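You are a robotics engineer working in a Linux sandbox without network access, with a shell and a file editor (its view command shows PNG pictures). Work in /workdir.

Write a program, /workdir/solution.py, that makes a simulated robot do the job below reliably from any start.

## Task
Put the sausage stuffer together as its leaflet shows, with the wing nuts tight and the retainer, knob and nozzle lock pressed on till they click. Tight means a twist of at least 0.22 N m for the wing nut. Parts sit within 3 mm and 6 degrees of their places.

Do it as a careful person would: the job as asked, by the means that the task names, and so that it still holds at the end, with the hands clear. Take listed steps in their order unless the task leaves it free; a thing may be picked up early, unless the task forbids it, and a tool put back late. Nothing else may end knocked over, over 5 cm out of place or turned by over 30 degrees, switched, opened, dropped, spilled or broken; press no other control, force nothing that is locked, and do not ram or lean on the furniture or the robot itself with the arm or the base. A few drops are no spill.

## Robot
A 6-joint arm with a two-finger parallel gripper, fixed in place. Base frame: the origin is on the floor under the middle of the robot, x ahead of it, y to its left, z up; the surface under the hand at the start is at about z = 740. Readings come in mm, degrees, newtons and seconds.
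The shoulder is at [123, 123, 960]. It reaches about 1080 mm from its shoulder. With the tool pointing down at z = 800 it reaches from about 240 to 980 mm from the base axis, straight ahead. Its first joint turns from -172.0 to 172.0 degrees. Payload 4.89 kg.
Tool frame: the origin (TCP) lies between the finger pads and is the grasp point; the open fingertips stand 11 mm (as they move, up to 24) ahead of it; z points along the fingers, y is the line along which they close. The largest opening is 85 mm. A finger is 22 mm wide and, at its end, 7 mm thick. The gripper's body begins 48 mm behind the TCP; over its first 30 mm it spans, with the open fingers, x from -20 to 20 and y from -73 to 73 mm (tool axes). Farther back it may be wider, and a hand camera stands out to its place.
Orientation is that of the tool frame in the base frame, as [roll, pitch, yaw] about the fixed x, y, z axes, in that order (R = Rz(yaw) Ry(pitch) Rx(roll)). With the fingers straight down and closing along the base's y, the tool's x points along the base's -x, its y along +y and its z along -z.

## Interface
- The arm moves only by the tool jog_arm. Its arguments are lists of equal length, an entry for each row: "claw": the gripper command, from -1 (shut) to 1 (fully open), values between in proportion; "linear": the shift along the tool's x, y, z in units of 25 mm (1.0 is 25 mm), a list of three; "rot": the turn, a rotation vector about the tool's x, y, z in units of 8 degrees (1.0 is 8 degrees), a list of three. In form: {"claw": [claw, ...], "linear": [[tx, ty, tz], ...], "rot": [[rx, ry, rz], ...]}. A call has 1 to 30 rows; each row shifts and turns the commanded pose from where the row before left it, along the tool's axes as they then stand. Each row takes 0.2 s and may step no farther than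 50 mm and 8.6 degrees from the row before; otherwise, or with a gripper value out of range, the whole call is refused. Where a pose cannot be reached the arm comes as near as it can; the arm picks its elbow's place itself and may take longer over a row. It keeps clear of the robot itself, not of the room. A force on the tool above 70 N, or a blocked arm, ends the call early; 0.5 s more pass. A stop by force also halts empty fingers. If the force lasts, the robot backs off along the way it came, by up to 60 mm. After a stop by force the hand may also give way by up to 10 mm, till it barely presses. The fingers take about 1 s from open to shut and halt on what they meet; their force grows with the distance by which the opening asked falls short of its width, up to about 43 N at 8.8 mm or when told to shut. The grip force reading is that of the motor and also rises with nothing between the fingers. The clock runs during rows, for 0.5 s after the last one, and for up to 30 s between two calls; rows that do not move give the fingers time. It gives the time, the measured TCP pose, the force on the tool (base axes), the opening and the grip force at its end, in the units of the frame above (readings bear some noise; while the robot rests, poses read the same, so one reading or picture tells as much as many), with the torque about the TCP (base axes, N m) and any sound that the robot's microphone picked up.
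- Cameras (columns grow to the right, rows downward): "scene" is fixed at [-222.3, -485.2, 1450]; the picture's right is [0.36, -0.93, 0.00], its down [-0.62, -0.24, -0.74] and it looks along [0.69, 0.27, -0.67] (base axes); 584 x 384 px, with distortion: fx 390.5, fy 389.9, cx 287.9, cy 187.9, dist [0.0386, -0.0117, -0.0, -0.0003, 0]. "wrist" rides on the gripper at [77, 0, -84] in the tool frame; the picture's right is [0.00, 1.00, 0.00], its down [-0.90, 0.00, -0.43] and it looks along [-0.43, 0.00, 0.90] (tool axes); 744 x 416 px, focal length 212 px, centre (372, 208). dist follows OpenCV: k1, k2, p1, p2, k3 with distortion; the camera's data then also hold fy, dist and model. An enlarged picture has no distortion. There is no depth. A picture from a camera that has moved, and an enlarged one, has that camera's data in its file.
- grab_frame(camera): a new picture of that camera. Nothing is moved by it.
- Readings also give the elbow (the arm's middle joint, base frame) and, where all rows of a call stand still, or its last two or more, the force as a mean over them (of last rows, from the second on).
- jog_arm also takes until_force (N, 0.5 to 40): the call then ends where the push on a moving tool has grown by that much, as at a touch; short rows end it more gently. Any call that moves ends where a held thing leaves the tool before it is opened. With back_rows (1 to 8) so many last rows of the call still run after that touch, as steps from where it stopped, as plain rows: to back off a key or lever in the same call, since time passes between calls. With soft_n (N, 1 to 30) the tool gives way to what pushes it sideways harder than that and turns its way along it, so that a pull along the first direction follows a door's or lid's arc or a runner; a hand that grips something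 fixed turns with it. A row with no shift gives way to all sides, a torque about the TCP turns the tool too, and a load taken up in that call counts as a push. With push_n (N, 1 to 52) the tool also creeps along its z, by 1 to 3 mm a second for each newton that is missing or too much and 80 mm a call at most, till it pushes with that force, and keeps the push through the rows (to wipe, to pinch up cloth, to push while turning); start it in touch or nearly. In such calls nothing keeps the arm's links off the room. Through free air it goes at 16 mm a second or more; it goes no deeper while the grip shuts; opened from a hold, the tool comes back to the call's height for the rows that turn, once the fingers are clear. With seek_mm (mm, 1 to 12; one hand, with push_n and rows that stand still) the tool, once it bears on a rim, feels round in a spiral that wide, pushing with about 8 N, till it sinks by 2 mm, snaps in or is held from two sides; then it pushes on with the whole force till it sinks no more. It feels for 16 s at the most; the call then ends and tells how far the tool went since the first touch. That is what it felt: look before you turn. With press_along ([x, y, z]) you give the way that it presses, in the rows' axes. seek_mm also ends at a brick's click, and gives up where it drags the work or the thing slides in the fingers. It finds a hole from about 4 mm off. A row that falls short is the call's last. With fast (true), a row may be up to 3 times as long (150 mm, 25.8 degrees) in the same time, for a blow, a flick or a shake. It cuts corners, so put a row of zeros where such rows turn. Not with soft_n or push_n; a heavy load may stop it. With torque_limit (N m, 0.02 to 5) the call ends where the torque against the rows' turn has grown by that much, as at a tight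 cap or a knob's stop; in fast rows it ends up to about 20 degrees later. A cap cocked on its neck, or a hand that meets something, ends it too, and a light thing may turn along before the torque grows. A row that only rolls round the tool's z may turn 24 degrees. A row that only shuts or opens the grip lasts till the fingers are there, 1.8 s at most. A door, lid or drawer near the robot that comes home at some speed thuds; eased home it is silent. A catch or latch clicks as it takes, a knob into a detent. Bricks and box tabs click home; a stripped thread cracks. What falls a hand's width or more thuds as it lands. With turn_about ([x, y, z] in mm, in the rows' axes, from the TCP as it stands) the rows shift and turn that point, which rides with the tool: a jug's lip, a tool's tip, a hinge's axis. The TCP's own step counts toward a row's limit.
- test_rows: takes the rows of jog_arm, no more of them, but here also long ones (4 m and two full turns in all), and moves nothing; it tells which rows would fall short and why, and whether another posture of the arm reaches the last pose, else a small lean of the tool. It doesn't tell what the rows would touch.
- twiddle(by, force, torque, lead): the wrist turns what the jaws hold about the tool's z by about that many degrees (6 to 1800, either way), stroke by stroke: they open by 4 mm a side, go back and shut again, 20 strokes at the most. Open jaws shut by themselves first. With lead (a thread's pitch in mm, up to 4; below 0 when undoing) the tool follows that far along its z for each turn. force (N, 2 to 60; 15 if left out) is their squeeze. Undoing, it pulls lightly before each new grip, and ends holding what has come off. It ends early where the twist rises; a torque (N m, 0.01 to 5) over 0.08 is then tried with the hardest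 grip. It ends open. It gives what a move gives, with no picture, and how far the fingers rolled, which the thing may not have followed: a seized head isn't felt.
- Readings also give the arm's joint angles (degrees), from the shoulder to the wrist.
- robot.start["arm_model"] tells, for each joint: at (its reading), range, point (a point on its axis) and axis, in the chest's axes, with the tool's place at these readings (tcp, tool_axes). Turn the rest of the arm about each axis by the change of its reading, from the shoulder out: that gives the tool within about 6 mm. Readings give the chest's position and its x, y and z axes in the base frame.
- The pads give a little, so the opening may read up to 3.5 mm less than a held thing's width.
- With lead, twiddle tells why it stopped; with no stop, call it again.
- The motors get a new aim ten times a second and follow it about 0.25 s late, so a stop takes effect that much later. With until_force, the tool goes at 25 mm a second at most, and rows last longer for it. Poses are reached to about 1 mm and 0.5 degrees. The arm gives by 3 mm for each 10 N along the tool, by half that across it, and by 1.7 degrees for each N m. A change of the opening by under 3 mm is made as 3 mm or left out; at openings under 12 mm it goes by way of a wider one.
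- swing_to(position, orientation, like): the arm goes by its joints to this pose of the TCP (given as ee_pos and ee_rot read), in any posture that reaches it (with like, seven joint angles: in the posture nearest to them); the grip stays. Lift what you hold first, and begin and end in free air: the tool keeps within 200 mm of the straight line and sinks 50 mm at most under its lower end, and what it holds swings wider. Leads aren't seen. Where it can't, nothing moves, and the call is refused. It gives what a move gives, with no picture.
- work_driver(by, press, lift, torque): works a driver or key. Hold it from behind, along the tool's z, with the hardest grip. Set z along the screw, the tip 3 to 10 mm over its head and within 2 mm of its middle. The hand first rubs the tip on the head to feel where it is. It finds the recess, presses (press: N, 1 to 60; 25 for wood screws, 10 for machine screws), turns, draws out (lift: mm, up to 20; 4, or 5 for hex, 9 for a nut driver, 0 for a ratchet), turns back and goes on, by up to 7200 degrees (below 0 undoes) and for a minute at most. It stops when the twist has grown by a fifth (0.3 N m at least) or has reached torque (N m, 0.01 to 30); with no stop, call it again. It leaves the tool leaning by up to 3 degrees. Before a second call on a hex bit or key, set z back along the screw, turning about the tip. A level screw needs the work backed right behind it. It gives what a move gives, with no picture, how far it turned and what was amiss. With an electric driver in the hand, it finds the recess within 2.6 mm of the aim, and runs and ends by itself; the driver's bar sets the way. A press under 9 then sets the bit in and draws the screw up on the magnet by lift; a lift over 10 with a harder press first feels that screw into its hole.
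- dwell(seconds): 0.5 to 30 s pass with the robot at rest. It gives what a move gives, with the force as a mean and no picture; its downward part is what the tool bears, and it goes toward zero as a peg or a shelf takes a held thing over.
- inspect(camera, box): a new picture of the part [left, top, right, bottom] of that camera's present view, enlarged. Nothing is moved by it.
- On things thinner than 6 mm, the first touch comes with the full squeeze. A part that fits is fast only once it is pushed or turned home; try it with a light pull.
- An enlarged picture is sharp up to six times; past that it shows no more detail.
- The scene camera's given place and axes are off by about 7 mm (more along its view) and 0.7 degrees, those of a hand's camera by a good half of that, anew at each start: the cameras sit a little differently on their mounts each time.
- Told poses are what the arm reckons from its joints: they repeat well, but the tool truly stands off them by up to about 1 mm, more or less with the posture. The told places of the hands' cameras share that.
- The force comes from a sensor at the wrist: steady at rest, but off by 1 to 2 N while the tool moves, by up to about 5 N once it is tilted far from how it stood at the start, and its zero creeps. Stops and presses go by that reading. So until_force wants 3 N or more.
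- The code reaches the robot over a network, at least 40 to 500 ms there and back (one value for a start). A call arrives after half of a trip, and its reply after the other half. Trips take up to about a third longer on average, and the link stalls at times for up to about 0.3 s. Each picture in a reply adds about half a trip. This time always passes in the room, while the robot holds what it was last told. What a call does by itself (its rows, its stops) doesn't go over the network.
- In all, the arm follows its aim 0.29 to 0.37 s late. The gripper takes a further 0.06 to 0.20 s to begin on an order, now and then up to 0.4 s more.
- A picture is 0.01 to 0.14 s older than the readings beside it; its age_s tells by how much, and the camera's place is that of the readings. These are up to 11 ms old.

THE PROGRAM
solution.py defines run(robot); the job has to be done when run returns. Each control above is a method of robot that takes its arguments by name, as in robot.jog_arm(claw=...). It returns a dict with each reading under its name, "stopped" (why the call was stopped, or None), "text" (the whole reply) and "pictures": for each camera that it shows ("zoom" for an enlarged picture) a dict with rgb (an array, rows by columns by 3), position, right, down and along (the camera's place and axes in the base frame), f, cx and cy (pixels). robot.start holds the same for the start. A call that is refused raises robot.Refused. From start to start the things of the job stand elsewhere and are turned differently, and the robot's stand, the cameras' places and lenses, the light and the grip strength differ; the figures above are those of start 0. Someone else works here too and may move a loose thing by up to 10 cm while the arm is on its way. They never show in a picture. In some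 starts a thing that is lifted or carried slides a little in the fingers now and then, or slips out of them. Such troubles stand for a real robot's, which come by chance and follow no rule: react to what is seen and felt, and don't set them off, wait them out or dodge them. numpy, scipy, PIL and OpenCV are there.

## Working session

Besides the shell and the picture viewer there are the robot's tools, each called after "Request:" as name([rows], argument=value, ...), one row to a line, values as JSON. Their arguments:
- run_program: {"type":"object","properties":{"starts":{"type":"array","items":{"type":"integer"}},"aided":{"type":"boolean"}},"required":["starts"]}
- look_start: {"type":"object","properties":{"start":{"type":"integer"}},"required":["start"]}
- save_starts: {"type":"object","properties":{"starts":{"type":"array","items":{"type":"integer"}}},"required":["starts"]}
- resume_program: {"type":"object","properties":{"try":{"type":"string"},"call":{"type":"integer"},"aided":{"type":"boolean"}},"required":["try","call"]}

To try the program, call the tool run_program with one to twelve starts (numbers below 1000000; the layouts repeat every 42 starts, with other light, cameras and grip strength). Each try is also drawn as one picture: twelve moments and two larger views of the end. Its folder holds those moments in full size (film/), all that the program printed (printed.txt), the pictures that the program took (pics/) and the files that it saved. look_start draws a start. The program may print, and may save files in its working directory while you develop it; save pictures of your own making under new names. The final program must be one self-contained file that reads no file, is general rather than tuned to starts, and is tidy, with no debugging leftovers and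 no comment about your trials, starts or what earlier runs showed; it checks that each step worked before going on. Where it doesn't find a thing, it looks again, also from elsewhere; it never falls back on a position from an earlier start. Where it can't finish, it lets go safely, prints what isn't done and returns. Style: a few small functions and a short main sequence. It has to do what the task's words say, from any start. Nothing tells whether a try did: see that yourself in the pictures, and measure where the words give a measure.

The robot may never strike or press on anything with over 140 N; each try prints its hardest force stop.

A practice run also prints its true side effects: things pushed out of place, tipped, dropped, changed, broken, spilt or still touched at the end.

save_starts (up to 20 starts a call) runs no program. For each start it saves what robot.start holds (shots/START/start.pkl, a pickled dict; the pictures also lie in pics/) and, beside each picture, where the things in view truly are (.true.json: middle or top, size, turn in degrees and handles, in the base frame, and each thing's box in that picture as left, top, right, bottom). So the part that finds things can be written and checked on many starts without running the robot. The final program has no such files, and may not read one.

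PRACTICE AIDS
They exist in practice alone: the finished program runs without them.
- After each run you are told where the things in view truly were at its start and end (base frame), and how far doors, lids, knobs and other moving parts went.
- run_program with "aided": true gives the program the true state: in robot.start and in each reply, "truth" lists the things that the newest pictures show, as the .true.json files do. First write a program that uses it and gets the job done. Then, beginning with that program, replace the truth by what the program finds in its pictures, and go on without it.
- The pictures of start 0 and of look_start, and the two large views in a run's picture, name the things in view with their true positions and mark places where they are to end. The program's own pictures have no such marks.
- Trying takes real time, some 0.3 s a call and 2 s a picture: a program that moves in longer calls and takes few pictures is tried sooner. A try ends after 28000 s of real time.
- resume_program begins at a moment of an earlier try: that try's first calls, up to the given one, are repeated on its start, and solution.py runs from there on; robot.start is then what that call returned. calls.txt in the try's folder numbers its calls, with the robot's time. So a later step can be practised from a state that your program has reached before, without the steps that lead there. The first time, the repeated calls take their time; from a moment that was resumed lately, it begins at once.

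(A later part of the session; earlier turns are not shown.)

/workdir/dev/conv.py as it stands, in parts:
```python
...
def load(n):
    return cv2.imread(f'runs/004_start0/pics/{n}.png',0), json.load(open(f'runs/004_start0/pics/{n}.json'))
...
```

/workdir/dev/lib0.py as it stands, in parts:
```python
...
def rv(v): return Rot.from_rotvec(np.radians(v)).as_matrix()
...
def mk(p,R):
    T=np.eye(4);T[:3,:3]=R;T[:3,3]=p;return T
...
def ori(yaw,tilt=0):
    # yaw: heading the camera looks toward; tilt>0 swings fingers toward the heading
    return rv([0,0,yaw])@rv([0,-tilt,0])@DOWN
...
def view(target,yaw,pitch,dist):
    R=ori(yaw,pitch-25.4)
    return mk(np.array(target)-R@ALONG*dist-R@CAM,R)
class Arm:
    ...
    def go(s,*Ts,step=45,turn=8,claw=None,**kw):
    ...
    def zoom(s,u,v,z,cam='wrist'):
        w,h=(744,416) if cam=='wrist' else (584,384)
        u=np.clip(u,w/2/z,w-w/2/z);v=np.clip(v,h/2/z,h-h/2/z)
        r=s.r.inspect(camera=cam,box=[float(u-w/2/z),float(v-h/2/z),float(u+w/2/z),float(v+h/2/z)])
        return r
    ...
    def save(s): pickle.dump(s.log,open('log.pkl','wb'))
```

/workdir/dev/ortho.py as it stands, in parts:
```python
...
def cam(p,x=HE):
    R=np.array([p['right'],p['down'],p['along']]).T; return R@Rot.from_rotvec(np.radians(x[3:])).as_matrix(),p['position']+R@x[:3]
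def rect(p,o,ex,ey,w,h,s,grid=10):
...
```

View /workdir/dev/m.png

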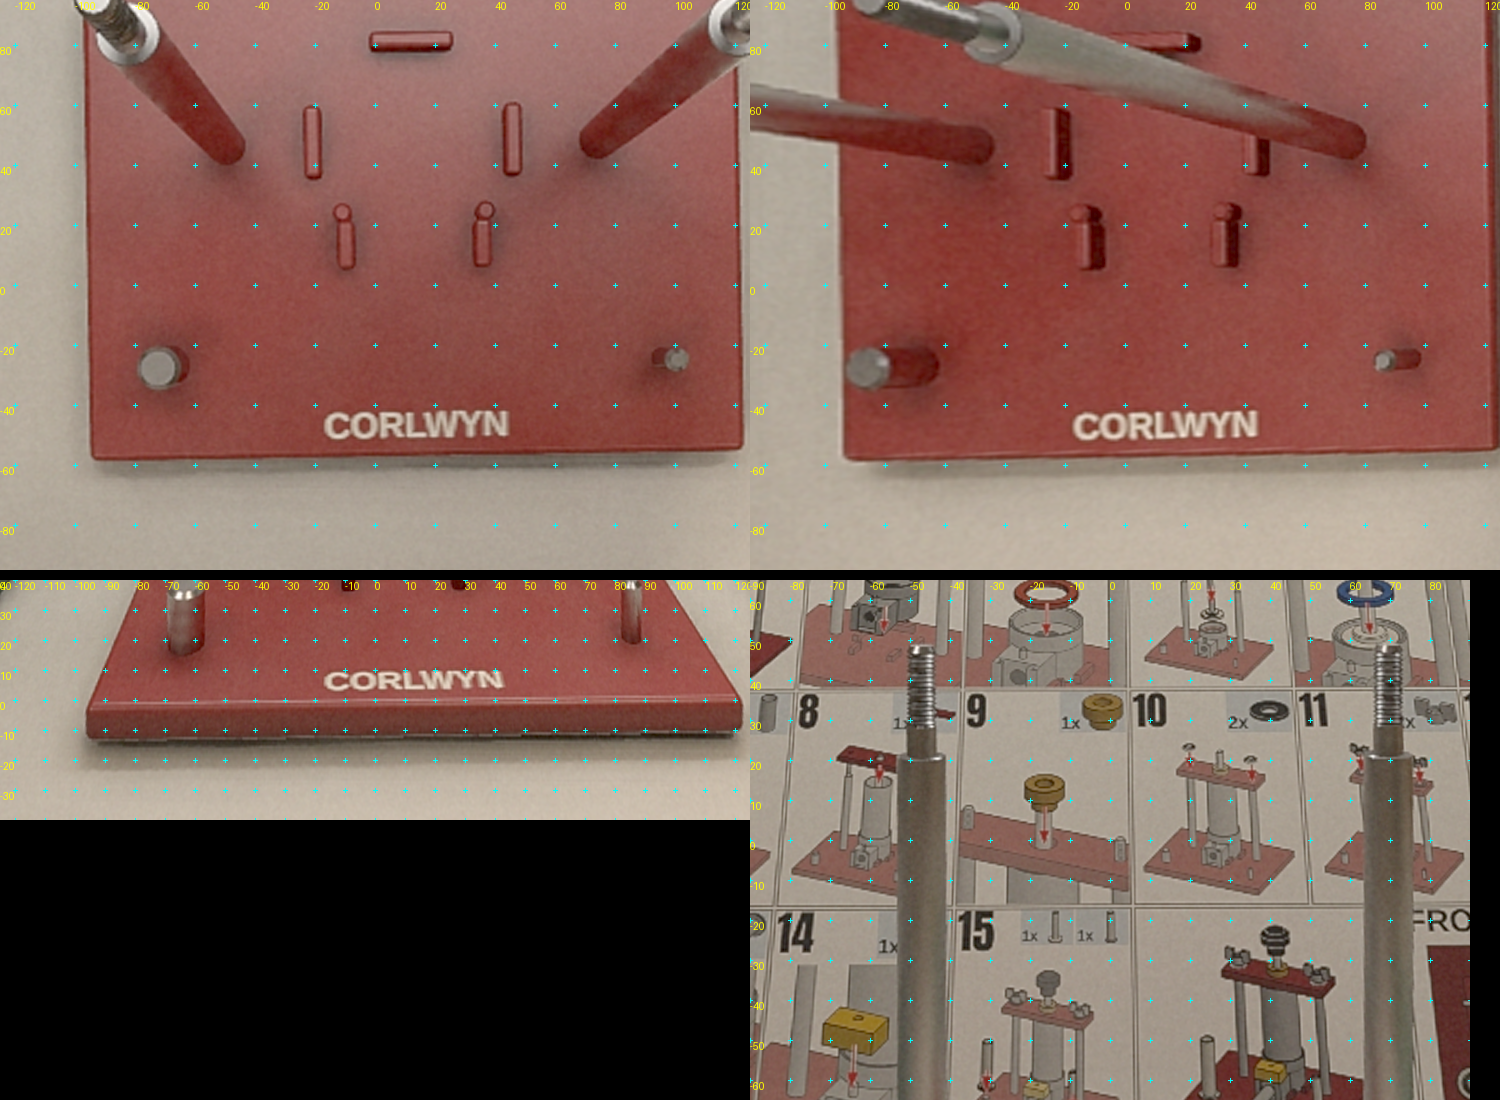

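```bash
cd /workdir; cat > dev/geo.py <<'E'
import numpy as np, cv2
from scipy.spatial.transform import Rotation

X, Y, Z = np.eye(3)

def turn(vector):
    """Rotation matrix of a rotation vector given in degrees."""
    return cv2.Rodrigues(np.radians(np.asarray(vector, float)))[0]

def frame(origin=(0, 0, 0), axes=None):
    pose = np.eye(4)
    pose[:3, 3] = origin
    if axes is not None:
        pose[:3, :3] = axes
    return pose

def inverse(pose):
    return frame(-pose[:3, :3].T @ pose[:3, 3], pose[:3, :3].T)

def carry(pose, points):
    return np.asarray(points, float) @ pose[:3, :3].T + pose[:3, 3]

def unit(vectors):
    return vectors / (np.linalg.norm(vectors, axis=-1, keepdims=True) + 1e-12)

def line_samples(a, b, radius, count):
    a, b = np.array(a, float), np.array(b, float)
    points = a + np.outer((np.arange(count) + 0.5) / count, b - a)
    return np.vstack([np.c_[points, np.tile([*unit(b - a), r], (count, 1))] for r in {radius, -radius}])

def circle_samples(centre, radius, count):
    angle = (np.arange(count) + 0.5) * 2 * np.pi / count
    c, s, o = np.cos(angle), np.sin(angle), np.zeros(count)
    return np.c_[centre + radius * np.c_[c, s, o], -s, c, o, o]

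class Tube:
    def __init__(s, radius, z0, z1, bore=0, at=(0, 0), bevel=(0, 0)):
        s.radius, s.z0, s.z1, s.bore, s.at, s.bevel = radius, z0, z1, bore, at, bevel
    def distance(s, p):
        r = np.hypot(p[..., 0] - s.at[0], p[..., 1] - s.at[1])
        a = np.maximum(r - s.radius, s.bore - r) if s.bore else r - s.radius
        b = np.maximum(s.z0 - p[..., 2], p[..., 2] - s.z1)
        d = np.hypot(np.maximum(a, 0), np.maximum(b, 0)) + np.minimum(np.maximum(a, b), 0)
        w, h = s.bevel
        if w:
            d = np.maximum(d, ((r - s.radius + w) * h + (p[..., 2] - s.z1) * w) / np.hypot(w, h))
        return d
    def edges(s, step, count):
        w, h = s.bevel
        rings = [(s.radius, s.z0), (s.radius, s.z1 - h)] + [(s.radius - w, s.z1)] * bool(w) + [(s.bore, s.z0), (s.bore, s.z1)] * bool(s.bore)
        out = [circle_samples(np.array([*s.at, z]), r, count(6.28 * r / step)) for r, z in rings]
        return out + [line_samples([*s.at, s.z0], [*s.at, s.z1 - h], s.radius, count((s.z1 - h - s.z0) / step))]

class Block:
    def __init__(s, xs, ys, zs, soft=0):
        low, high = np.sort([xs, ys, zs]).T
        s.centre, s.half, s.soft = (low + high) / 2, (high - low) / 2 - soft, soft
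    def distance(s, p):
        q = np.abs(p - s.centre) - s.half
        return np.linalg.norm(np.maximum(q, 0), axis=-1) + np.minimum(q.max(-1), 0) - s.soft
    def edges(s, step, count):
        out = []
        for k in range(3):
            for signs in ((-1, -1), (-1, 1), (1, -1), (1, 1)):
                a, b = (s.centre + s.half * np.insert(signs, k, e) for e in (-1, 1))
                out.append(line_samples(a, b, s.soft, count(2 * s.half[k] / step)))
        return out

class Mark:
    def __init__(s, radius, centre):
        s.radius, s.centre = radius, np.array(centre, float)
    def edges(s, step, count):
        return [circle_samples(s.centre, s.radius, count(6.28 * s.radius / step))]

class Shape:
    def __init__(s, *solids, marks=(), step=2.0, counts=None):
        s.solids = solids
        s.counts = []
        def count(v):
            s.counts.append(counts[len(s.counts)] if counts else max(1, round(v)))
            return s.counts[-1]
        E = [np.vstack(k.edges(step, count)) for k in (*solids, *marks)]
        s.owner = np.concatenate([np.full(len(e), i) for i, e in enumerate(E)])
        E = np.vstack(E)
        s.points, s.tangents, s.radii = E[:, :3], E[:, 3:6], E[:, 6]
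    def distance(s, p):
        return np.min([k.distance(p) for k in s.solids], axis=0)
    def hides(s, points, eye):
        rays = unit(eye - points)
        depth = np.full(len(points), 0.7)
        hidden = np.zeros(len(points), bool)
        live = np.arange(len(points))
        limit = np.linalg.norm(eye - points, axis=1)
        for _ in range(40):
            d = s.distance(points[live] + rays[live] * depth[live, None])
            hidden[live] = d < -0.1
            depth[live] += np.maximum(d, 0) + 0.8 + 0.02 * depth[live]
            live = live[(d >= -0.1) & (depth[live] < limit[live])]
            if not len(live):
                break
        return hidden
    def outline(s, eye, pick=slice(None)):
        p, t, r = s.points[pick], s.tangents[pick], s.radii[pick, None]
        toward = eye - p
        toward -= t * (toward * t).sum(1, keepdims=True)
        far = np.linalg.norm(toward, axis=1, keepdims=True)
        k = np.clip(r / far, -1, 1)
        return p + r * (k * toward + np.sqrt(1 - k * k) * np.cross(t, toward)) / far, t

class View:
    def __init__(s, picture):
        s.rgb = picture['rgb']
        s.image = cv2.GaussianBlur(s.rgb.astype('f4'), (0, 0), 0.8)
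        axes = np.array([picture['right'], picture['down'], picture['along']]).T
        s.told = frame(picture['position'], Rotation.from_matrix(axes).as_matrix())
        s.pose = s.told
        s.f, s.centre = picture['f'], np.array([picture['cx'], picture['cy']]) - 0.5
        s.blockers = []
    def pixels(s, q):
        return s.f * q[..., :2] / q[..., 2:] + s.centre
    def sample(s, uv, image=None):
        return cv2.remap(s.image if image is None else image, uv.astype('f4'), None, cv2.INTER_LINEAR, borderMode=cv2.BORDER_REPLICATE)
    def project(s, shape, pose, pick):
        rel = inverse(s.pose) @ pose
        p, t = shape.outline(inverse(rel)[:3, 3], pick)
        q, t = carry(rel, p), t @ rel[:3, :3].T
        along = unit(t[:, :2] - q[:, :2] * t[:, 2:] / q[:, 2:])
        return q, s.pixels(q), along[:, ::-1] * [-1, 1]
    def visible(s, shape, pose):
        eye = carry(inverse(pose), s.pose[:3, 3])
        p, t = shape.outline(eye)
        q = carry(inverse(s.pose) @ pose, p)
        uv = s.pixels(q)
        keep = (q[:, 2] > 20) & (uv > 3).all(1) & (uv < np.array(s.rgb.shape[1::-1]) - 4).all(1)
        keep &= np.abs((unit(eye - p) * t).sum(1)) < 0.95
        keep = np.flatnonzero(keep)
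        keep = keep[~shape.hides(p[keep], eye)]
        for other, place in s.blockers:
            rel = inverse(place) @ pose
            keep = keep[~other.hides(carry(rel, p[keep]), carry(rel, eye))]
        return keep
    def search(s, uv, normal, reach):
        n = int(np.ceil(reach)) + 2
        steps = np.arange(-n, n + 1)
        line = uv[:, None] + steps[None, :, None] * normal[:, None]
        side = normal[:, None, ::-1] * [-1, 1]
        profile = sum(s.sample(line + k * side) for k in (-1.5, 0, 1.5)) / 3
        grad = np.linalg.norm(profile[:, 2:] - profile[:, :-2], axis=2) / 2
        a, b, c = grad[:, :-2], grad[:, 1:-1], grad[:, 2:]
        level = np.linalg.norm(profile[:, 2:-2], axis=2)
        strength = b / (b + 1.5 + 0.02 * level)
        offset = steps[2:-2] + 0.5 * (c - a) / np.maximum(2 * b - a - c, 1e-6)
        merit = np.where((b >= a) & (b > c), strength ** 2 * np.exp(-np.minimum(offset / reach, 9) ** 2), 0)
        best = merit.argmax(1)
        k = np.arange(len(uv))
        ok = merit[k, best] > 0
        return offset[k, best] * ok, strength[k, best] ** 2 * ok

def draw(view, items, gamma=0.7, scale=1):
    im = (255 * (view.rgb / 255.) ** gamma).astype('u1')
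    if scale != 1: im = cv2.resize(im, None, fx=scale, fy=scale, interpolation=cv2.INTER_CUBIC)
    for shape, pose in items:
        k = view.visible(shape, pose)
        if len(k):
            for u, v in ((view.project(shape, pose, k)[1] + .5) * scale).astype(int):
                im[v:v + 1 + (scale > 1), u:u + 1 + (scale > 1)] = (0, 255, 255)
    return im
E
cat > dev/dims.py <<'E'
import sys,pickle; sys.path.insert(0,'/workdir/dev')
from geo import *
from scipy.optimize import least_squares
from PIL import Image
np.set_printoptions(suppress=True,linewidth=200,precision=2)
def tw(x): return frame(x[:3],turn(x[3:6]))
OPEN=Shape(*[Block((-14,14),(s*41,s*75),(-50,14)) for s in(1,-1)],Block((-22,22),(-75,75),(-90,-46)))
MOUNT=frame([77,0,-84.2],Rotation.from_euler('xyz',[-25.5,0,90],degrees=True).as_matrix())
def views(L,src='cam'):
    V=[]
    for l in L:
        v=View(l['pic'])
        if src=='ee': v.told[:3,3]=l['last']['ee_pos']+(v.told@inverse(MOUNT))[:3,:3]@MOUNT[:3,3]
        v.blockers=[(OPEN,v.told@inverse(MOUNT))];V.append(v)
    return V
def fitdims(V,make,d,T,he,free_he,reaches,free=range(6),prior=0.3):
    names=list(d);free=list(free);x=np.r_[np.zeros(6),he,[d[n] for n in names]];counts=make(None,**d).counts;x0=x.copy()
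    idx=free+(list(range(6,12)) if free_he else [])+list(range(12,len(x)))
    def setup(x):
        for v in V:v.pose=v.told@tw(x[6:12])
        return make(counts,**dict(zip(names,x[12:]))),T@tw(x)
    for reach in reaches:
        S,P=setup(x);M=[]
        for v in V:
            k=v.visible(S,P)
            if not len(k): continue
            q,uv,n=v.project(S,P,k);o,w=v.search(uv,n,reach);M.append((v,k,uv+o[:,None]*n,n,w))
        def res(y):
            z=x.copy();z[idx]=y;S,P=setup(z)
            return np.concatenate([((v.project(S,P,k)[1]-m)*n).sum(1)*w for v,k,m,n,w in M]+[(z-x0)[12:]*prior])
        s=least_squares(res,x[idx],loss='cauchy',f_scale=max(.25,reach/8),diff_step=None,max_nfev=8,x_scale=1);x[idx]=s.x
    S,P=setup(x)
    print('median px',np.median(abs(s.fun)),'n',len(s.fun),'he',x[6:12],'pos',P[:3,3],'rot',Rotation.from_matrix(P[:3,:3]).as_euler('xyz',degrees=True))
    d=dict(zip(names,x[12:]));print({k:round(float(v),2) for k,v in d.items()})
    return S,P,x[6:12],d
def base(counts,w,y0,y1,th,soft,px,pr,ph,sr,sh,gx,gy,r1,r2,h1,h2,rx,rh,fx,by):
    return Shape(Block((-w,w),(y0,y1),(-th,0),soft),
      *[k for s in(1,-1) for k in(Tube(pr,0,ph,at=(s*px,0),bevel=(.5,.5)),Tube(sr,ph,sh,at=(s*px,0),bevel=(.8,.8)),Block((s*(rx-3),s*(rx+3)),(-12,12),(-2,rh),1.5),Block((s*(fx-3),s*(fx+3)),(-41,-25),(-2,rh),1.5))],
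      Block((-14,14),(by-3,by+3),(-2,rh),1.5),Tube(r1,0,h1,at=(-gx,gy),bevel=(1.2,1.2)),Tube(r2,0,h2,at=(gx,gy),bevel=(1.2,1.2)),step=3,counts=counts)
if __name__=='__main__':
    L=[l for l in pickle.load(open('runs/005_start0/log.pkl','rb')) if l['tag']=='base']
    h=np.radians(-45.9);ey=np.array([np.cos(h),np.sin(h),0]);ex=np.cross(ey,[0,0,1]);o=np.array([604,-232,754.])+12*ex+46.5*ey
    d=dict(w=109,y0=-103,y1=56,th=12,soft=2,px=62,pr=6,ph=155,sr=3.9,sh=183,gx=82,gy=-72,r1=7,r2=4,h1=20,h2=20,rx=33.3,rh=6,fx=23,by=35)
    T=frame(o,turn([0,0,-135]));he=[-0.995,-4.5,-2.11,-0.232,0.044,-0.235]
    for src in('cam','ee'):
        V=views(L,src)
        S,T,he,d=fitdims(V,base,d,T,he,True,[8,6,4,3,2,2])
    S_=np.vstack([np.hstack([draw(V[i],[(S,T)]),draw(V[j],[(S,T)])]) for i,j in((0,4),(11,13))]);Image.fromarray(S_).save('dev/m.png')
E
time python3 dev/dims.py
```

```text
median px 0.19547721135034246 n 13116 he [-1.55 -4.9  -2.66 -0.31  0.11 -0.29] pos [ 627.81 -274.55  753.88] rot [  -0.07   -0.04 -134.9 ]
{'w': 109.28, 'y0': -104.49, 'y1': 54.53, 'th': 9.27, 'soft': 0.0, 'px': 61.98, 'pr': 6.34, 'ph': 158.0, 'sr': 3.89, 'sh': 185.14, 'gx': 81.93, 'gy': -72.84, 'r1': 6.46, 'r2': 3.31, 'h1': 22.46, 'h2': 22.56, 'rx': 32.94, 'rh': 2.89, 'fx': 22.44, 'by': 35.55}
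median px 0.16290787127419937 n 13163 he [-1.23 -4.56 -3.04 -0.32  0.07 -0.24] pos [ 628.42 -275.14  754.42] rot [  -0.04   -0.06 -134.97]
{'w': 109.28, 'y0': -104.49, 'y1': 54.52, 'th': 9.1, 'soft': 0.0, 'px': 61.98, 'pr': 6.35, 'ph': 158.13, 'sr': 3.88, 'sh': 186.32, 'gx': 81.93, 'gy': -72.86, 'r1': 6.5, 'r2': 3.42, 'h1': 22.6, 'h2': 22.57, 'rx': 32.91, 'rh': 3.23, 'fx': 22.49, 'by': 32.95}
real	0m22.743s
user	0m31.024s
sys	0m0.148s
```

View /workdir/dev/m.png

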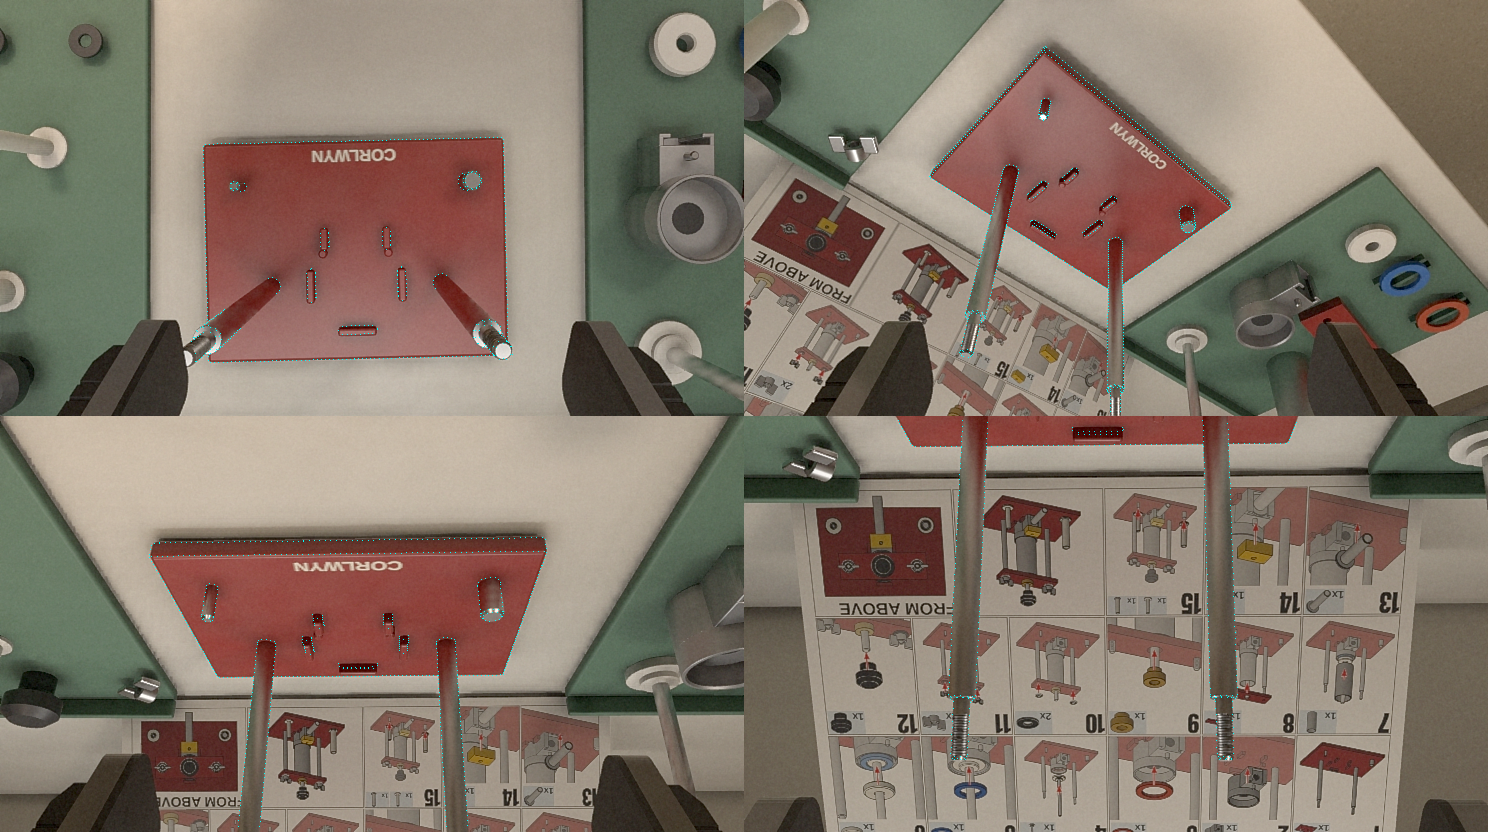

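```bash
cd /workdir; sed -i 's/for r in {radius, -radius}\])/for r in ((radius, -radius) if radius else (0,))])/' dev/geo.py
cat > dev/dims2.py <<'E'
from dims import *
L=[l for l in pickle.load(open('runs/005_start0/log.pkl','rb')) if l['tag']=='base']
def base(counts,w,y0,y1,th,soft,px,pr,ph,sr,sh,gx,gy,r1,r2,h1,h2):
    return Shape(Block((-w,w),(y0,y1),(-th,0),soft),
      *[k for s in(1,-1) for k in(Tube(pr,0,ph,at=(s*px,0),bevel=(.5,.5)),Tube(sr,ph,sh,at=(s*px,0),bevel=(.8,.8)))],
      Tube(r1,0,h1,at=(-gx,gy),bevel=(1.2,1.2)),Tube(r2,0,h2,at=(gx,gy),bevel=(1.2,1.2)),step=3,counts=counts)
for src in('ee','cam'):
    d=dict(w=110,y0=-105,y1=55,th=12,soft=2.5,px=62,pr=6.4,ph=156,sr=3.9,sh=184,gx=82,gy=-73,r1=6.5,r2=3.4,h1=20.5,h2=20.5)
    T=frame([628.4,-275.1,756],turn([0,0,-135]));he=[-1.2,-4.5,-3,-0.3,0.07,-0.24]
    V=views(L,src)
    S,T,he,d=fitdims(V,base,d,T,he,True,[3,2,2,2,1.5,1.5])
    # per-view shifts left over
    for v in V:
        k=v.visible(S,T);q,uv,n=v.project(S,T,k);o,w=v.search(uv,n,2)
        print(np.linalg.lstsq(n*w[:,None],o*w,rcond=None)[0]*q[:,2].mean()/v.f,end=' ')
    print()
E
time python3 dev/dims2.py
```

```text
median px 0.1303295742358016 n 7826 he [-1.22 -3.98 -3.23 -0.2   0.07 -0.22] pos [ 628.46 -275.25  755.18] rot [  -0.     -0.08 -134.98]
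{'w': 110.25, 'y0': -105.06, 'y1': 55.27, 'th': 12.95, 'soft': 4.68, 'px': 62.04, 'pr': 6.37, 'ph': 157.15, 'sr': 3.89, 'sh': 185.3, 'gx': 82.03, 'gy': -73.09, 'r1': 6.61, 'r2': 3.46, 'h1': 21.41, 'h2': 21.26}
[-0.07 -0.07] [-0.03  0.09] [-0.04 -0.  ] [ 0.21 -0.35] [-0.01  0.11] [-0.12  0.02] [-0.06  0.19] [-0.06 -0.23] [-0.   -0.35] [-0.16 -0.03] [ 0.18 -0.05] [ 0.11 -0.01] [0.06 0.1 ] [-0.   -0.02] 
median px 0.14133695803640559 n 7721 he [-1.45 -4.24 -3.34 -0.17  0.1  -0.28] pos [ 627.9  -274.75  754.44] rot [  -0.01   -0.07 -134.92]
{'w': 110.46, 'y0': -105.26, 'y1': 55.45, 'th': 13.12, 'soft': 5.0, 'px': 62.11, 'pr': 6.37, 'ph': 157.42, 'sr': 3.89, 'sh': 186.17, 'gx': 82.12, 'gy': -73.2, 'r1': 6.58, 'r2': 3.41, 'h1': 21.44, 'h2': 21.38}
[0.06 0.03] [-0.06 -0.07] [-0.06  0.12] [ 0.13 -0.22] [-0.    0.04] [-0.04 -0.04] [-0.12  0.2 ] [-0.24  0.22] [-0.02 -0.25] [-0.12 -0.11] [0.11 0.06] [0.39 0.08] [ 0.38 -0.04] [ 0.03 -0.02] 
real	0m10.964s
user	0m18.881s
sys	0m0.112s
```

```bash
cd /workdir; cat > dev/dims3.py <<'E'
from dims import *
LL=pickle.load(open('runs/005_start0/log.pkl','rb'));he=[-1.22,-3.98,-3.23,-0.2,0.07,-0.22]
def cup(counts,R,H,bore,fl,dr,bw,bh,by,sy,ly,sw,lw,py,pr,ph):
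    return Shape(Tube(R,0,fl),Tube(R,fl,H,bore),Block((-bw,bw),(by,-20),(0,bh)),*[k for s in(1,-1) for k in(Block((s*sw,s*bw),(ly,by),(0,bh)),Block((s*lw,s*bw),(ly,sy),(0,bh)))],Tube(pr,bh,ph,at=(0,py),bevel=(.7,.7)),marks=[Mark(dr,(0,0,fl))],step=1.5,counts=counts)
def ring(counts,R,H,bore): return Shape(Tube(R,0,H,bore),step=1.5,counts=counts)
def ret(counts,R,H,bore,b): return Shape(Tube(R,0,H,bore,bevel=(b,b)),step=1.5,counts=counts)
def head(counts,w,l,H,r0,r1,px): return Shape(Block((-w,w),(-l,l),(0,H)),marks=[Mark(r0,(0,0,H)),Mark(r1,(px,0,H)),Mark(r1,(-px,0,H))],counts=counts)
def plunger(counts,R,h,r2,h2,r3): return Shape(Tube(R,0,h),Tube(r2,h,h2),Tube(r3,h2,178),step=1.5,counts=counts)
def knob(counts,r,h,R,H,w,b): return Shape(Tube(r,0,h),Tube(R,h,H,bevel=(w,b)),step=1.5,counts=counts)
def noz(counts,R,h,r,H,bore): return Shape(Tube(R,0,h),Tube(r,h,H,bore),step=1.5,counts=counts)
def bush(counts,r,h,R,H,bore): return Shape(Tube(r,0,h,bore),Tube(R,h,H,bore),step=1.5,counts=counts)
def lock(counts,w,l,H,r,hy): return Shape(Block((-w,w),(-l,l),(0,H)),marks=[Mark(r,(0,hy,H))],step=1.5,counts=counts)
def nut(counts,R,h,bore,x0,x1,t,z0,z1): return Shape(Tube(R,0,h,bore),*[Block((s*x0,s*x1),(-t,t),(z0,z1),1.5) for s in(1,-1)],step=1,counts=counts)
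def Tz(p,yaw=0): return frame(p,turn([0,0,yaw]))
XY=[0,1];XYZ=[0,1,2]
cy=np.array([748,-74,750])+turn([0,0,-136])@[0,14.5,0]
def lying(c,yaw,tilt,off): R=turn([0,0,yaw])@turn([tilt,0,0]);return frame(np.array(c)-R@[0,0,off],R)
J=dict(cup=(cup,dict(R=29.5,H=48,bore=27,fl=33,dr=11.3,bw=19,bh=34,by=-50,sy=-55,ly=-58.5,sw=16,lw=11,py=-42.5,pr=3,ph=44),Tz(cy,-136),[0,1,5]),
 gasket=(ring,dict(R=26,H=5,bore=17),Tz([785,117,758]),XYZ),seal=(ring,dict(R=23,H=6,bore=14.5),Tz([724,58,758]),XYZ),
 ret=(ret,dict(R=22,H=11,bore=6.5,b=1.5),Tz([679,14,750]),XYZ),head=(head,dict(w=78,l=24,H=12,r0=10,r1=4.6,px=62),Tz([838,32,750],37),[0,1,2,5]),
 barrel=(ring,dict(R=26,H=120,bore=24),Tz([885,-28,750]),XYZ),plunger=(plunger,dict(R=23,h=7,r2=13.5,h2=13,r3=6),Tz([827,-154,750]),XYZ),
 knob=(knob,dict(r=11,h=17,R=21,H=37,w=6.5,b=7),Tz([493,-496,750]),XYZ),wide=(noz,dict(R=15,h=3,r=10,H=85,bore=8),Tz([445,-457,750]),XYZ),
 thin=(noz,dict(R=15,h=3,r=6.5,H=65,bore=4.5),Tz([396,-359,750]),XYZ),washer=(ring,dict(R=12,H=3,bore=4.8),Tz([367,-282,758]),XYZ),
 bush=(bush,dict(r=9.5,h=10,R=15,H=21,bore=6.8),Tz([363,-566,750]),XYZ),lock=(lock,dict(w=19,l=12.5,H=16,r=3.3,hy=3),Tz([290,-371,750],57),[0,1,2,5]),
 nut2=(nut,dict(R=8.5,h=12,bore=4.2,x0=6.5,x1=19,t=2.5,z0=4,z1=21),lying([363,-425,758.5],49,90,10.5),range(6)),
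 steel=(noz,dict(R=15,h=3,r=8,H=75,bore=6.5),frame([168,-470,752],turn([0,0,-146])@turn([95,0,0]))@frame([0,0,-37.5]),range(5)))
ims=[]
for n in sys.argv[1:] or J:
    make,d,T,free=J[n];V=views([l for l in LL if l['tag']==n],'ee');print(n)
    if n=='steel':
        V=V[:2];best=None
        for yaw in range(-180,180,6):
            P=frame([168,-470,752],turn([0,0,yaw])@turn([95,0,0]))@frame([0,0,-37.5]);S=make(None,**d);sc=0
            for v in V:
                v.pose=v.told@tw(he);k=v.visible(S,P);q,uv,nn=v.project(S,P,k);sc+=v.search(uv,nn,6)[1].sum()
            if best is None or sc>best[0]:best=sc,P
        T=best[1]
    S,T,_,d=fitdims(V,make,d,T,he,False,[10,6],free,prior=100)
    S,T,_,d=fitdims(V,make,d,T,he,False,[6,4,3,2,2],free)
    for v in V[1:]:
        im=draw(v,[(S,T)],scale=2);k=v.visible(S,T);uv=v.project(S,T,k)[1]*2;c=(uv.min(0)+uv.max(0))/2;r=(uv.max(0)-uv.min(0)).max()*.55
        ims.append(Image.fromarray(im).crop((c[0]-r,c[1]-r,c[0]+r,c[1]+r)).resize((300,300),Image.LANCZOS).rotate(180))
S=Image.new('RGB',(1800,300*((len(ims)+5)//6)))
for k,im in enumerate(ims):S.paste(im,(k%6*300,k//6*300))
S.save('dev/m.png')
E
time python3 dev/dims3.py | awk 'NR%5==1||NR%5==4||NR%5==0' | sed 's/he \[[^]]*\]//'
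```

```text
cup
median px 0.19443496750984468 n 2526  pos [757.82 -84.06 750.  ] rot [   0.      0.   -135.64]
{'R': 29.17, 'H': 47.94, 'bore': 27.48, 'fl': 31.83, 'dr': 10.9, 'bw': 18.46, 'bh': 31.43, 'by': -49.2, 'sy': -55.02, 'ly': -57.42, 'sw': 16.13, 'lw': 10.87, 'py': -41.88, 'pr': 2.95, 'ph': 42.73}
gasket
median px 0.22621675475582365 n 798  pos [784.93 117.29 758.22] rot [0. 0. 0.]
{'R': 25.72, 'H': 4.31, 'bore': 17.03}
seal
median px 0.2723197311776253 n 698  pos [724.13  57.74 758.27] rot [0. 0. 0.]
{'R': 22.97, 'H': 5.35, 'bore': 14.59}
ret
median px 0.1432620506263631 n 743  pos [679.14  13.87 751.95] rot [0. 0. 0.]
{'R': 22.22, 'H': 9.24, 'bore': 6.26, 'b': 1.83}
head
median px 0.09681898902946516 n 1007  pos [837.41  32.1  750.43] rot [ 0.    0.   37.02]
{'w': 77.72, 'l': 23.86, 'H': 11.52, 'r0': 10.13, 'r1': 4.54, 'px': 61.93}
barrel
median px 0.22360259709258212 n 1139  pos [885.13 -28.15 749.92] rot [0. 0. 0.]
{'R': 25.8, 'H': 120.07, 'bore': 24.12}
plunger
median px 0.1620943365349117 n 968  pos [ 826.33 -154.22  751.06] rot [0. 0. 0.]
{'R': 23.03, 'h': 6.66, 'r2': 13.95, 'h2': 11.28, 'r3': 5.99}
knob
median px 0.10248342004911598 n 604  pos [ 493.06 -495.84  749.77] rot [0. 0. 0.]
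{'r': 12.75, 'h': 18.95, 'R': 20.96, 'H': 36.95, 'w': 6.95, 'b': 5.74}
wide
median px 0.20757516285268846 n 773  pos [ 445.2  -456.71  750.62] rot [0. 0. 0.]
{'R': 14.99, 'h': 2.6, 'r': 9.53, 'H': 84.15, 'bore': 7.45}
thin
median px 0.1758853002851445 n 618  pos [ 395.77 -359.28  750.77] rot [0. 0. 0.]
{'R': 15.01, 'h': 2.52, 'r': 6.17, 'H': 64.0, 'bore': 4.11}
washer
median px 0.2503493516004708 n 340  pos [ 367.26 -282.2   757.51] rot [0. 0. 0.]
{'R': 11.78, 'H': 2.89, 'bore': 4.91}
bush
median px 0.24272197107149462 n 517  pos [ 362.86 -566.2   750.75] rot [0. 0. 0.]
{'r': 9.54, 'h': 9.25, 'R': 14.64, 'H': 20.28, 'bore': 7.19}
lock
median px 0.12467651034696488 n 457  pos [ 290.13 -371.58  750.29] rot [ 0.    0.   57.19]
{'w': 18.85, 'l': 12.42, 'H': 15.47, 'r': 3.33, 'hy': 3.48}
nut2
median px 0.2130678803507156 n 671  pos [ 355.49 -418.6   758.51] rot [90.09 -0.36 49.25]
{'R': 8.48, 'h': 11.26, 'bore': 4.21, 'x0': 7.32, 'x1': 17.77, 't': 2.33, 'z0': 3.74, 'z1': 19.62}
steel
median px 0.18850652905635668 n 465  pos [ 185.31 -502.66  755.59] rot [  95.39    0.15 -151.56]
{'R': 14.9, 'h': 2.67, 'r': 8.28, 'H': 74.04, 'bore': 6.15}
real	0m10.334s
user	0m15.123s
sys	0m0.132s
```

View /workdir/dev/m.png

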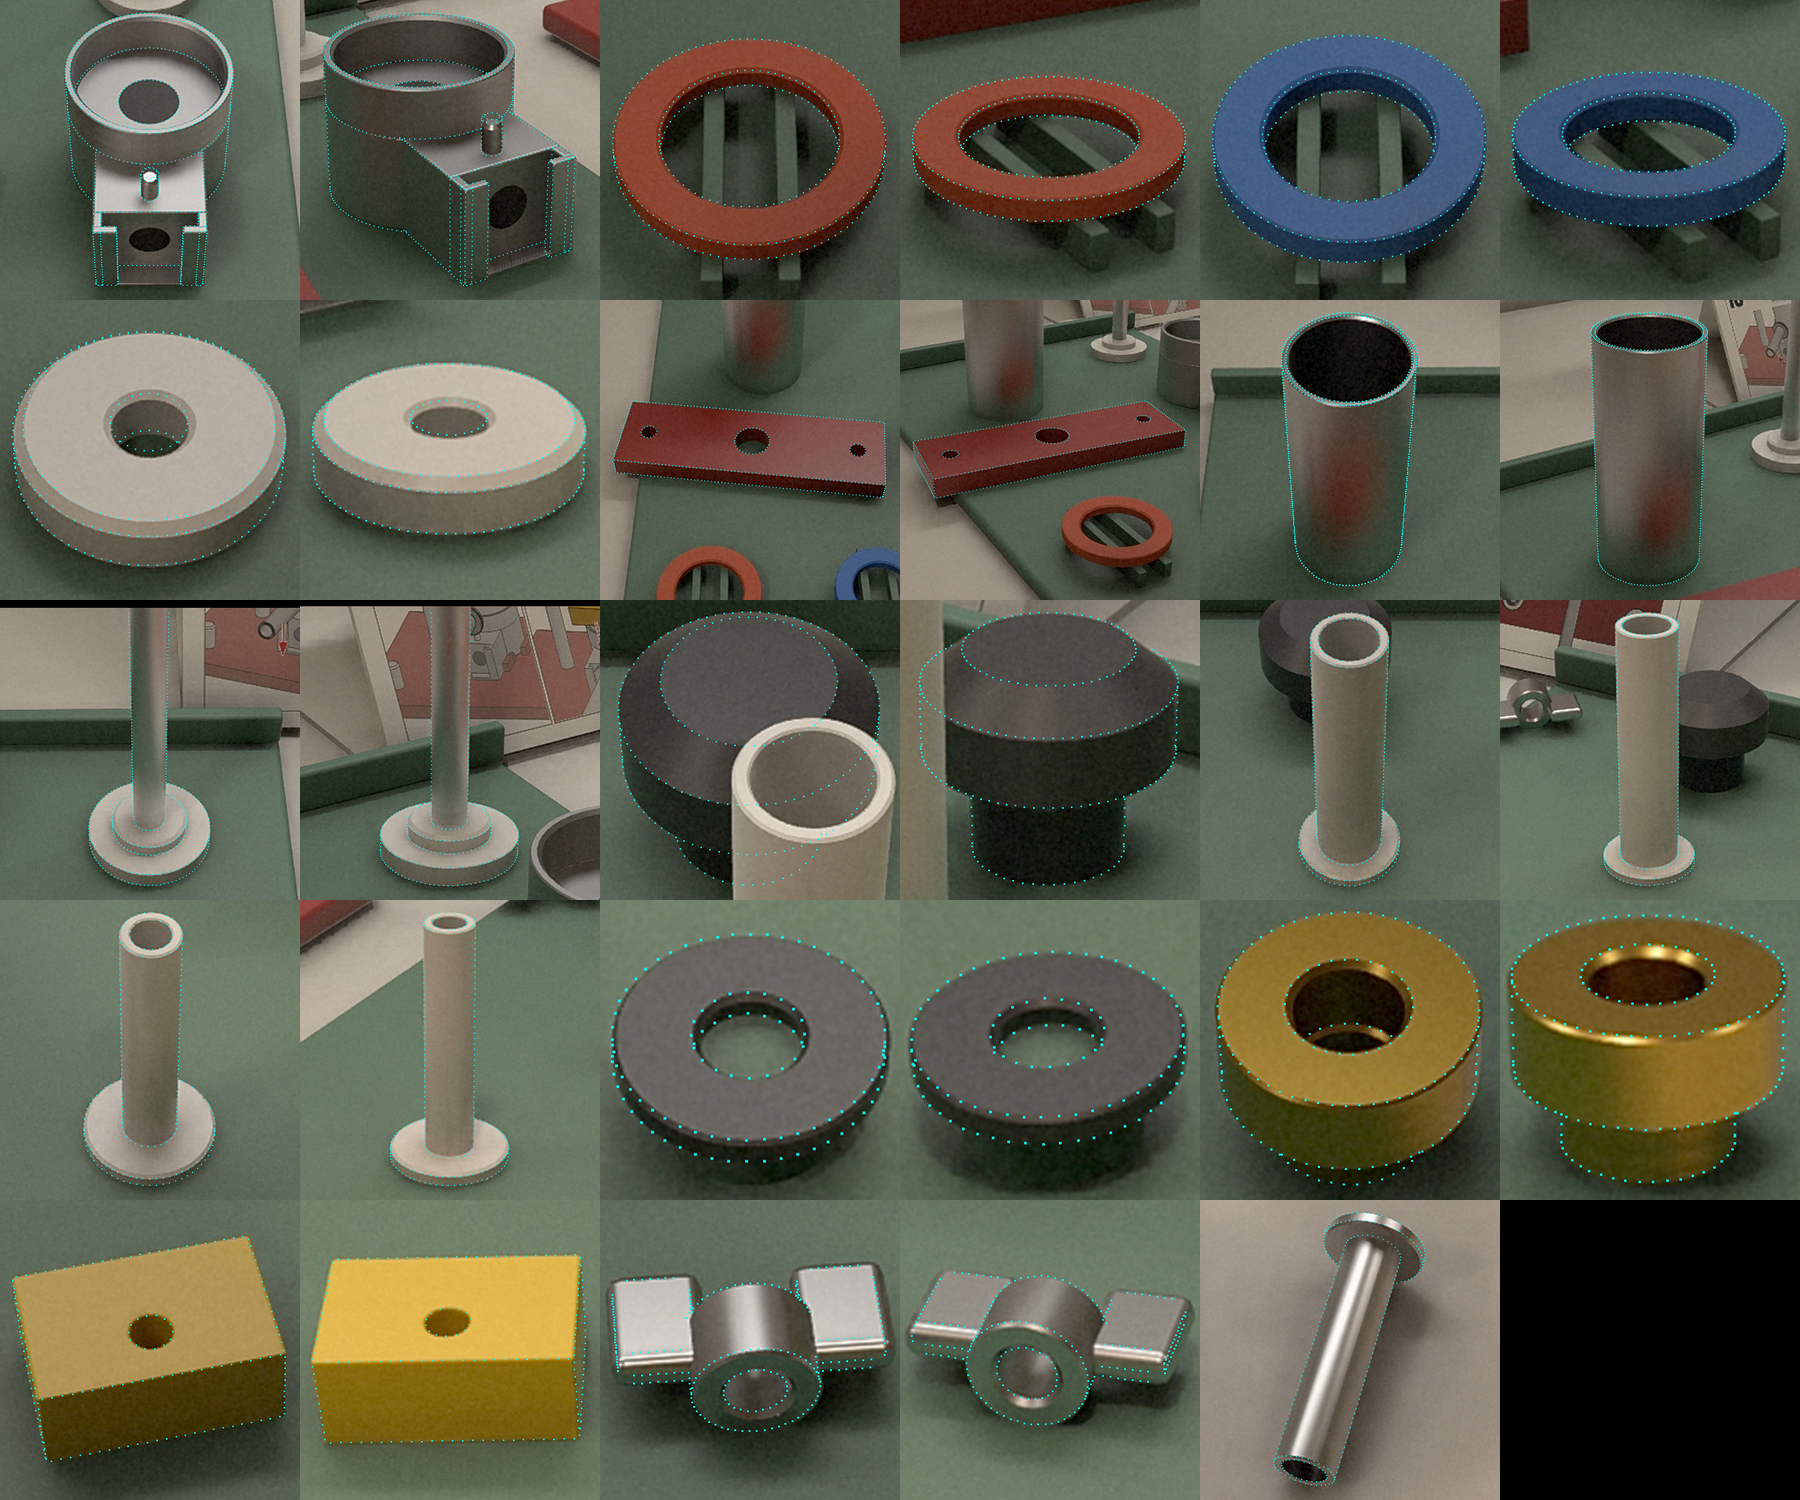

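```bash
cd /workdir
cat dev/lib0.py > solution.py; cat >> solution.py <<'E'
def run(robot):
    a=Arm(robot); sc=robot.start['pictures']['scene']
    C=np.array(sc['position']); P=np.array([560,120,1080.])
    def scene(target,z,tag):
        q=np.array([sc['right'],sc['down'],sc['along']])@(target-C)
        r=a.zoom(sc['cx']+sc['f']*q[0]/q[2],sc['cy']+sc['f']*q[1]/q[2],z,'scene')
        a.log.append(dict(tag=tag,pic=r['pictures']['zoom'],last={k:v for k,v in a.last.items() if k not in('pictures','text')}))
    def grip(c):
        a.claw=c; a.last=robot.jog_arm(claw=[c]*2,linear=[[0,0,0]]*2,rot=[[0,0,0]]*2); print(c,a.last['time'],a.last['finger_gap'],a.last['finger_force'])
    d=(C-P)/np.linalg.norm(C-P); z=np.array([0,0,-1.]); z-=d*(z@d); z/=np.linalg.norm(z)
    a.go(mk([400,-250,1100],ori(0)),mk(P+[0,0,20],ori(0)))
    R=np.c_[-d,np.cross(z,-d),z]
    for k,RR in enumerate((R,R@rv([0,0,90]))):
        a.go(mk(P,RR))
        for c in (1,0.2,-0.4,-1):
            grip(c); scene(P-z*45,2.4,f'g{k}'); a.log.append(dict(tag='w',pic=robot.grab_frame(camera='wrist')['pictures']['wrist'],last={k:v for k,v in a.last.items() if k not in('pictures','text')}))
        grip(1); scene(P-z*130,1.0,f'a{k}')
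    for c in np.linspace(1,-1,11): grip(float(c))
    for c in (-0.9,-0.8,-0.7,-0.5,0,0.05,0.1): grip(c)
    a.go(mk(P,ori(0)))
    def show(t):
        p=robot.grab_frame(camera='wrist')['pictures']['wrist']
        print(t,a.last['time'],a.last['ee_pos'],a.last['ee_rot'],p['position'])
    def jog(l,r=(0,0,0),n=1,**kw):
        a.last=robot.jog_arm(claw=[a.claw]*n,linear=[[x/25 for x in l]]*n,rot=[[x/8 for x in r]]*n,**kw); show((l,r,n))
    a.last=robot.dwell(seconds=1); show('dwell')
    for l in [(0,0,0)]*2+[(0.2,0,0)]*5+[(-0.2,0,0)]*5+[(0,2,0),(0,-2,0),(0,0,2),(0,0,-2),(0,20,0),(0,-20,0),(0,20,0),(0,-20,0)]: jog(l)
    a.last=robot.dwell(seconds=1); show('dwell')
    a.save()
E
```

```text
(no output)
```

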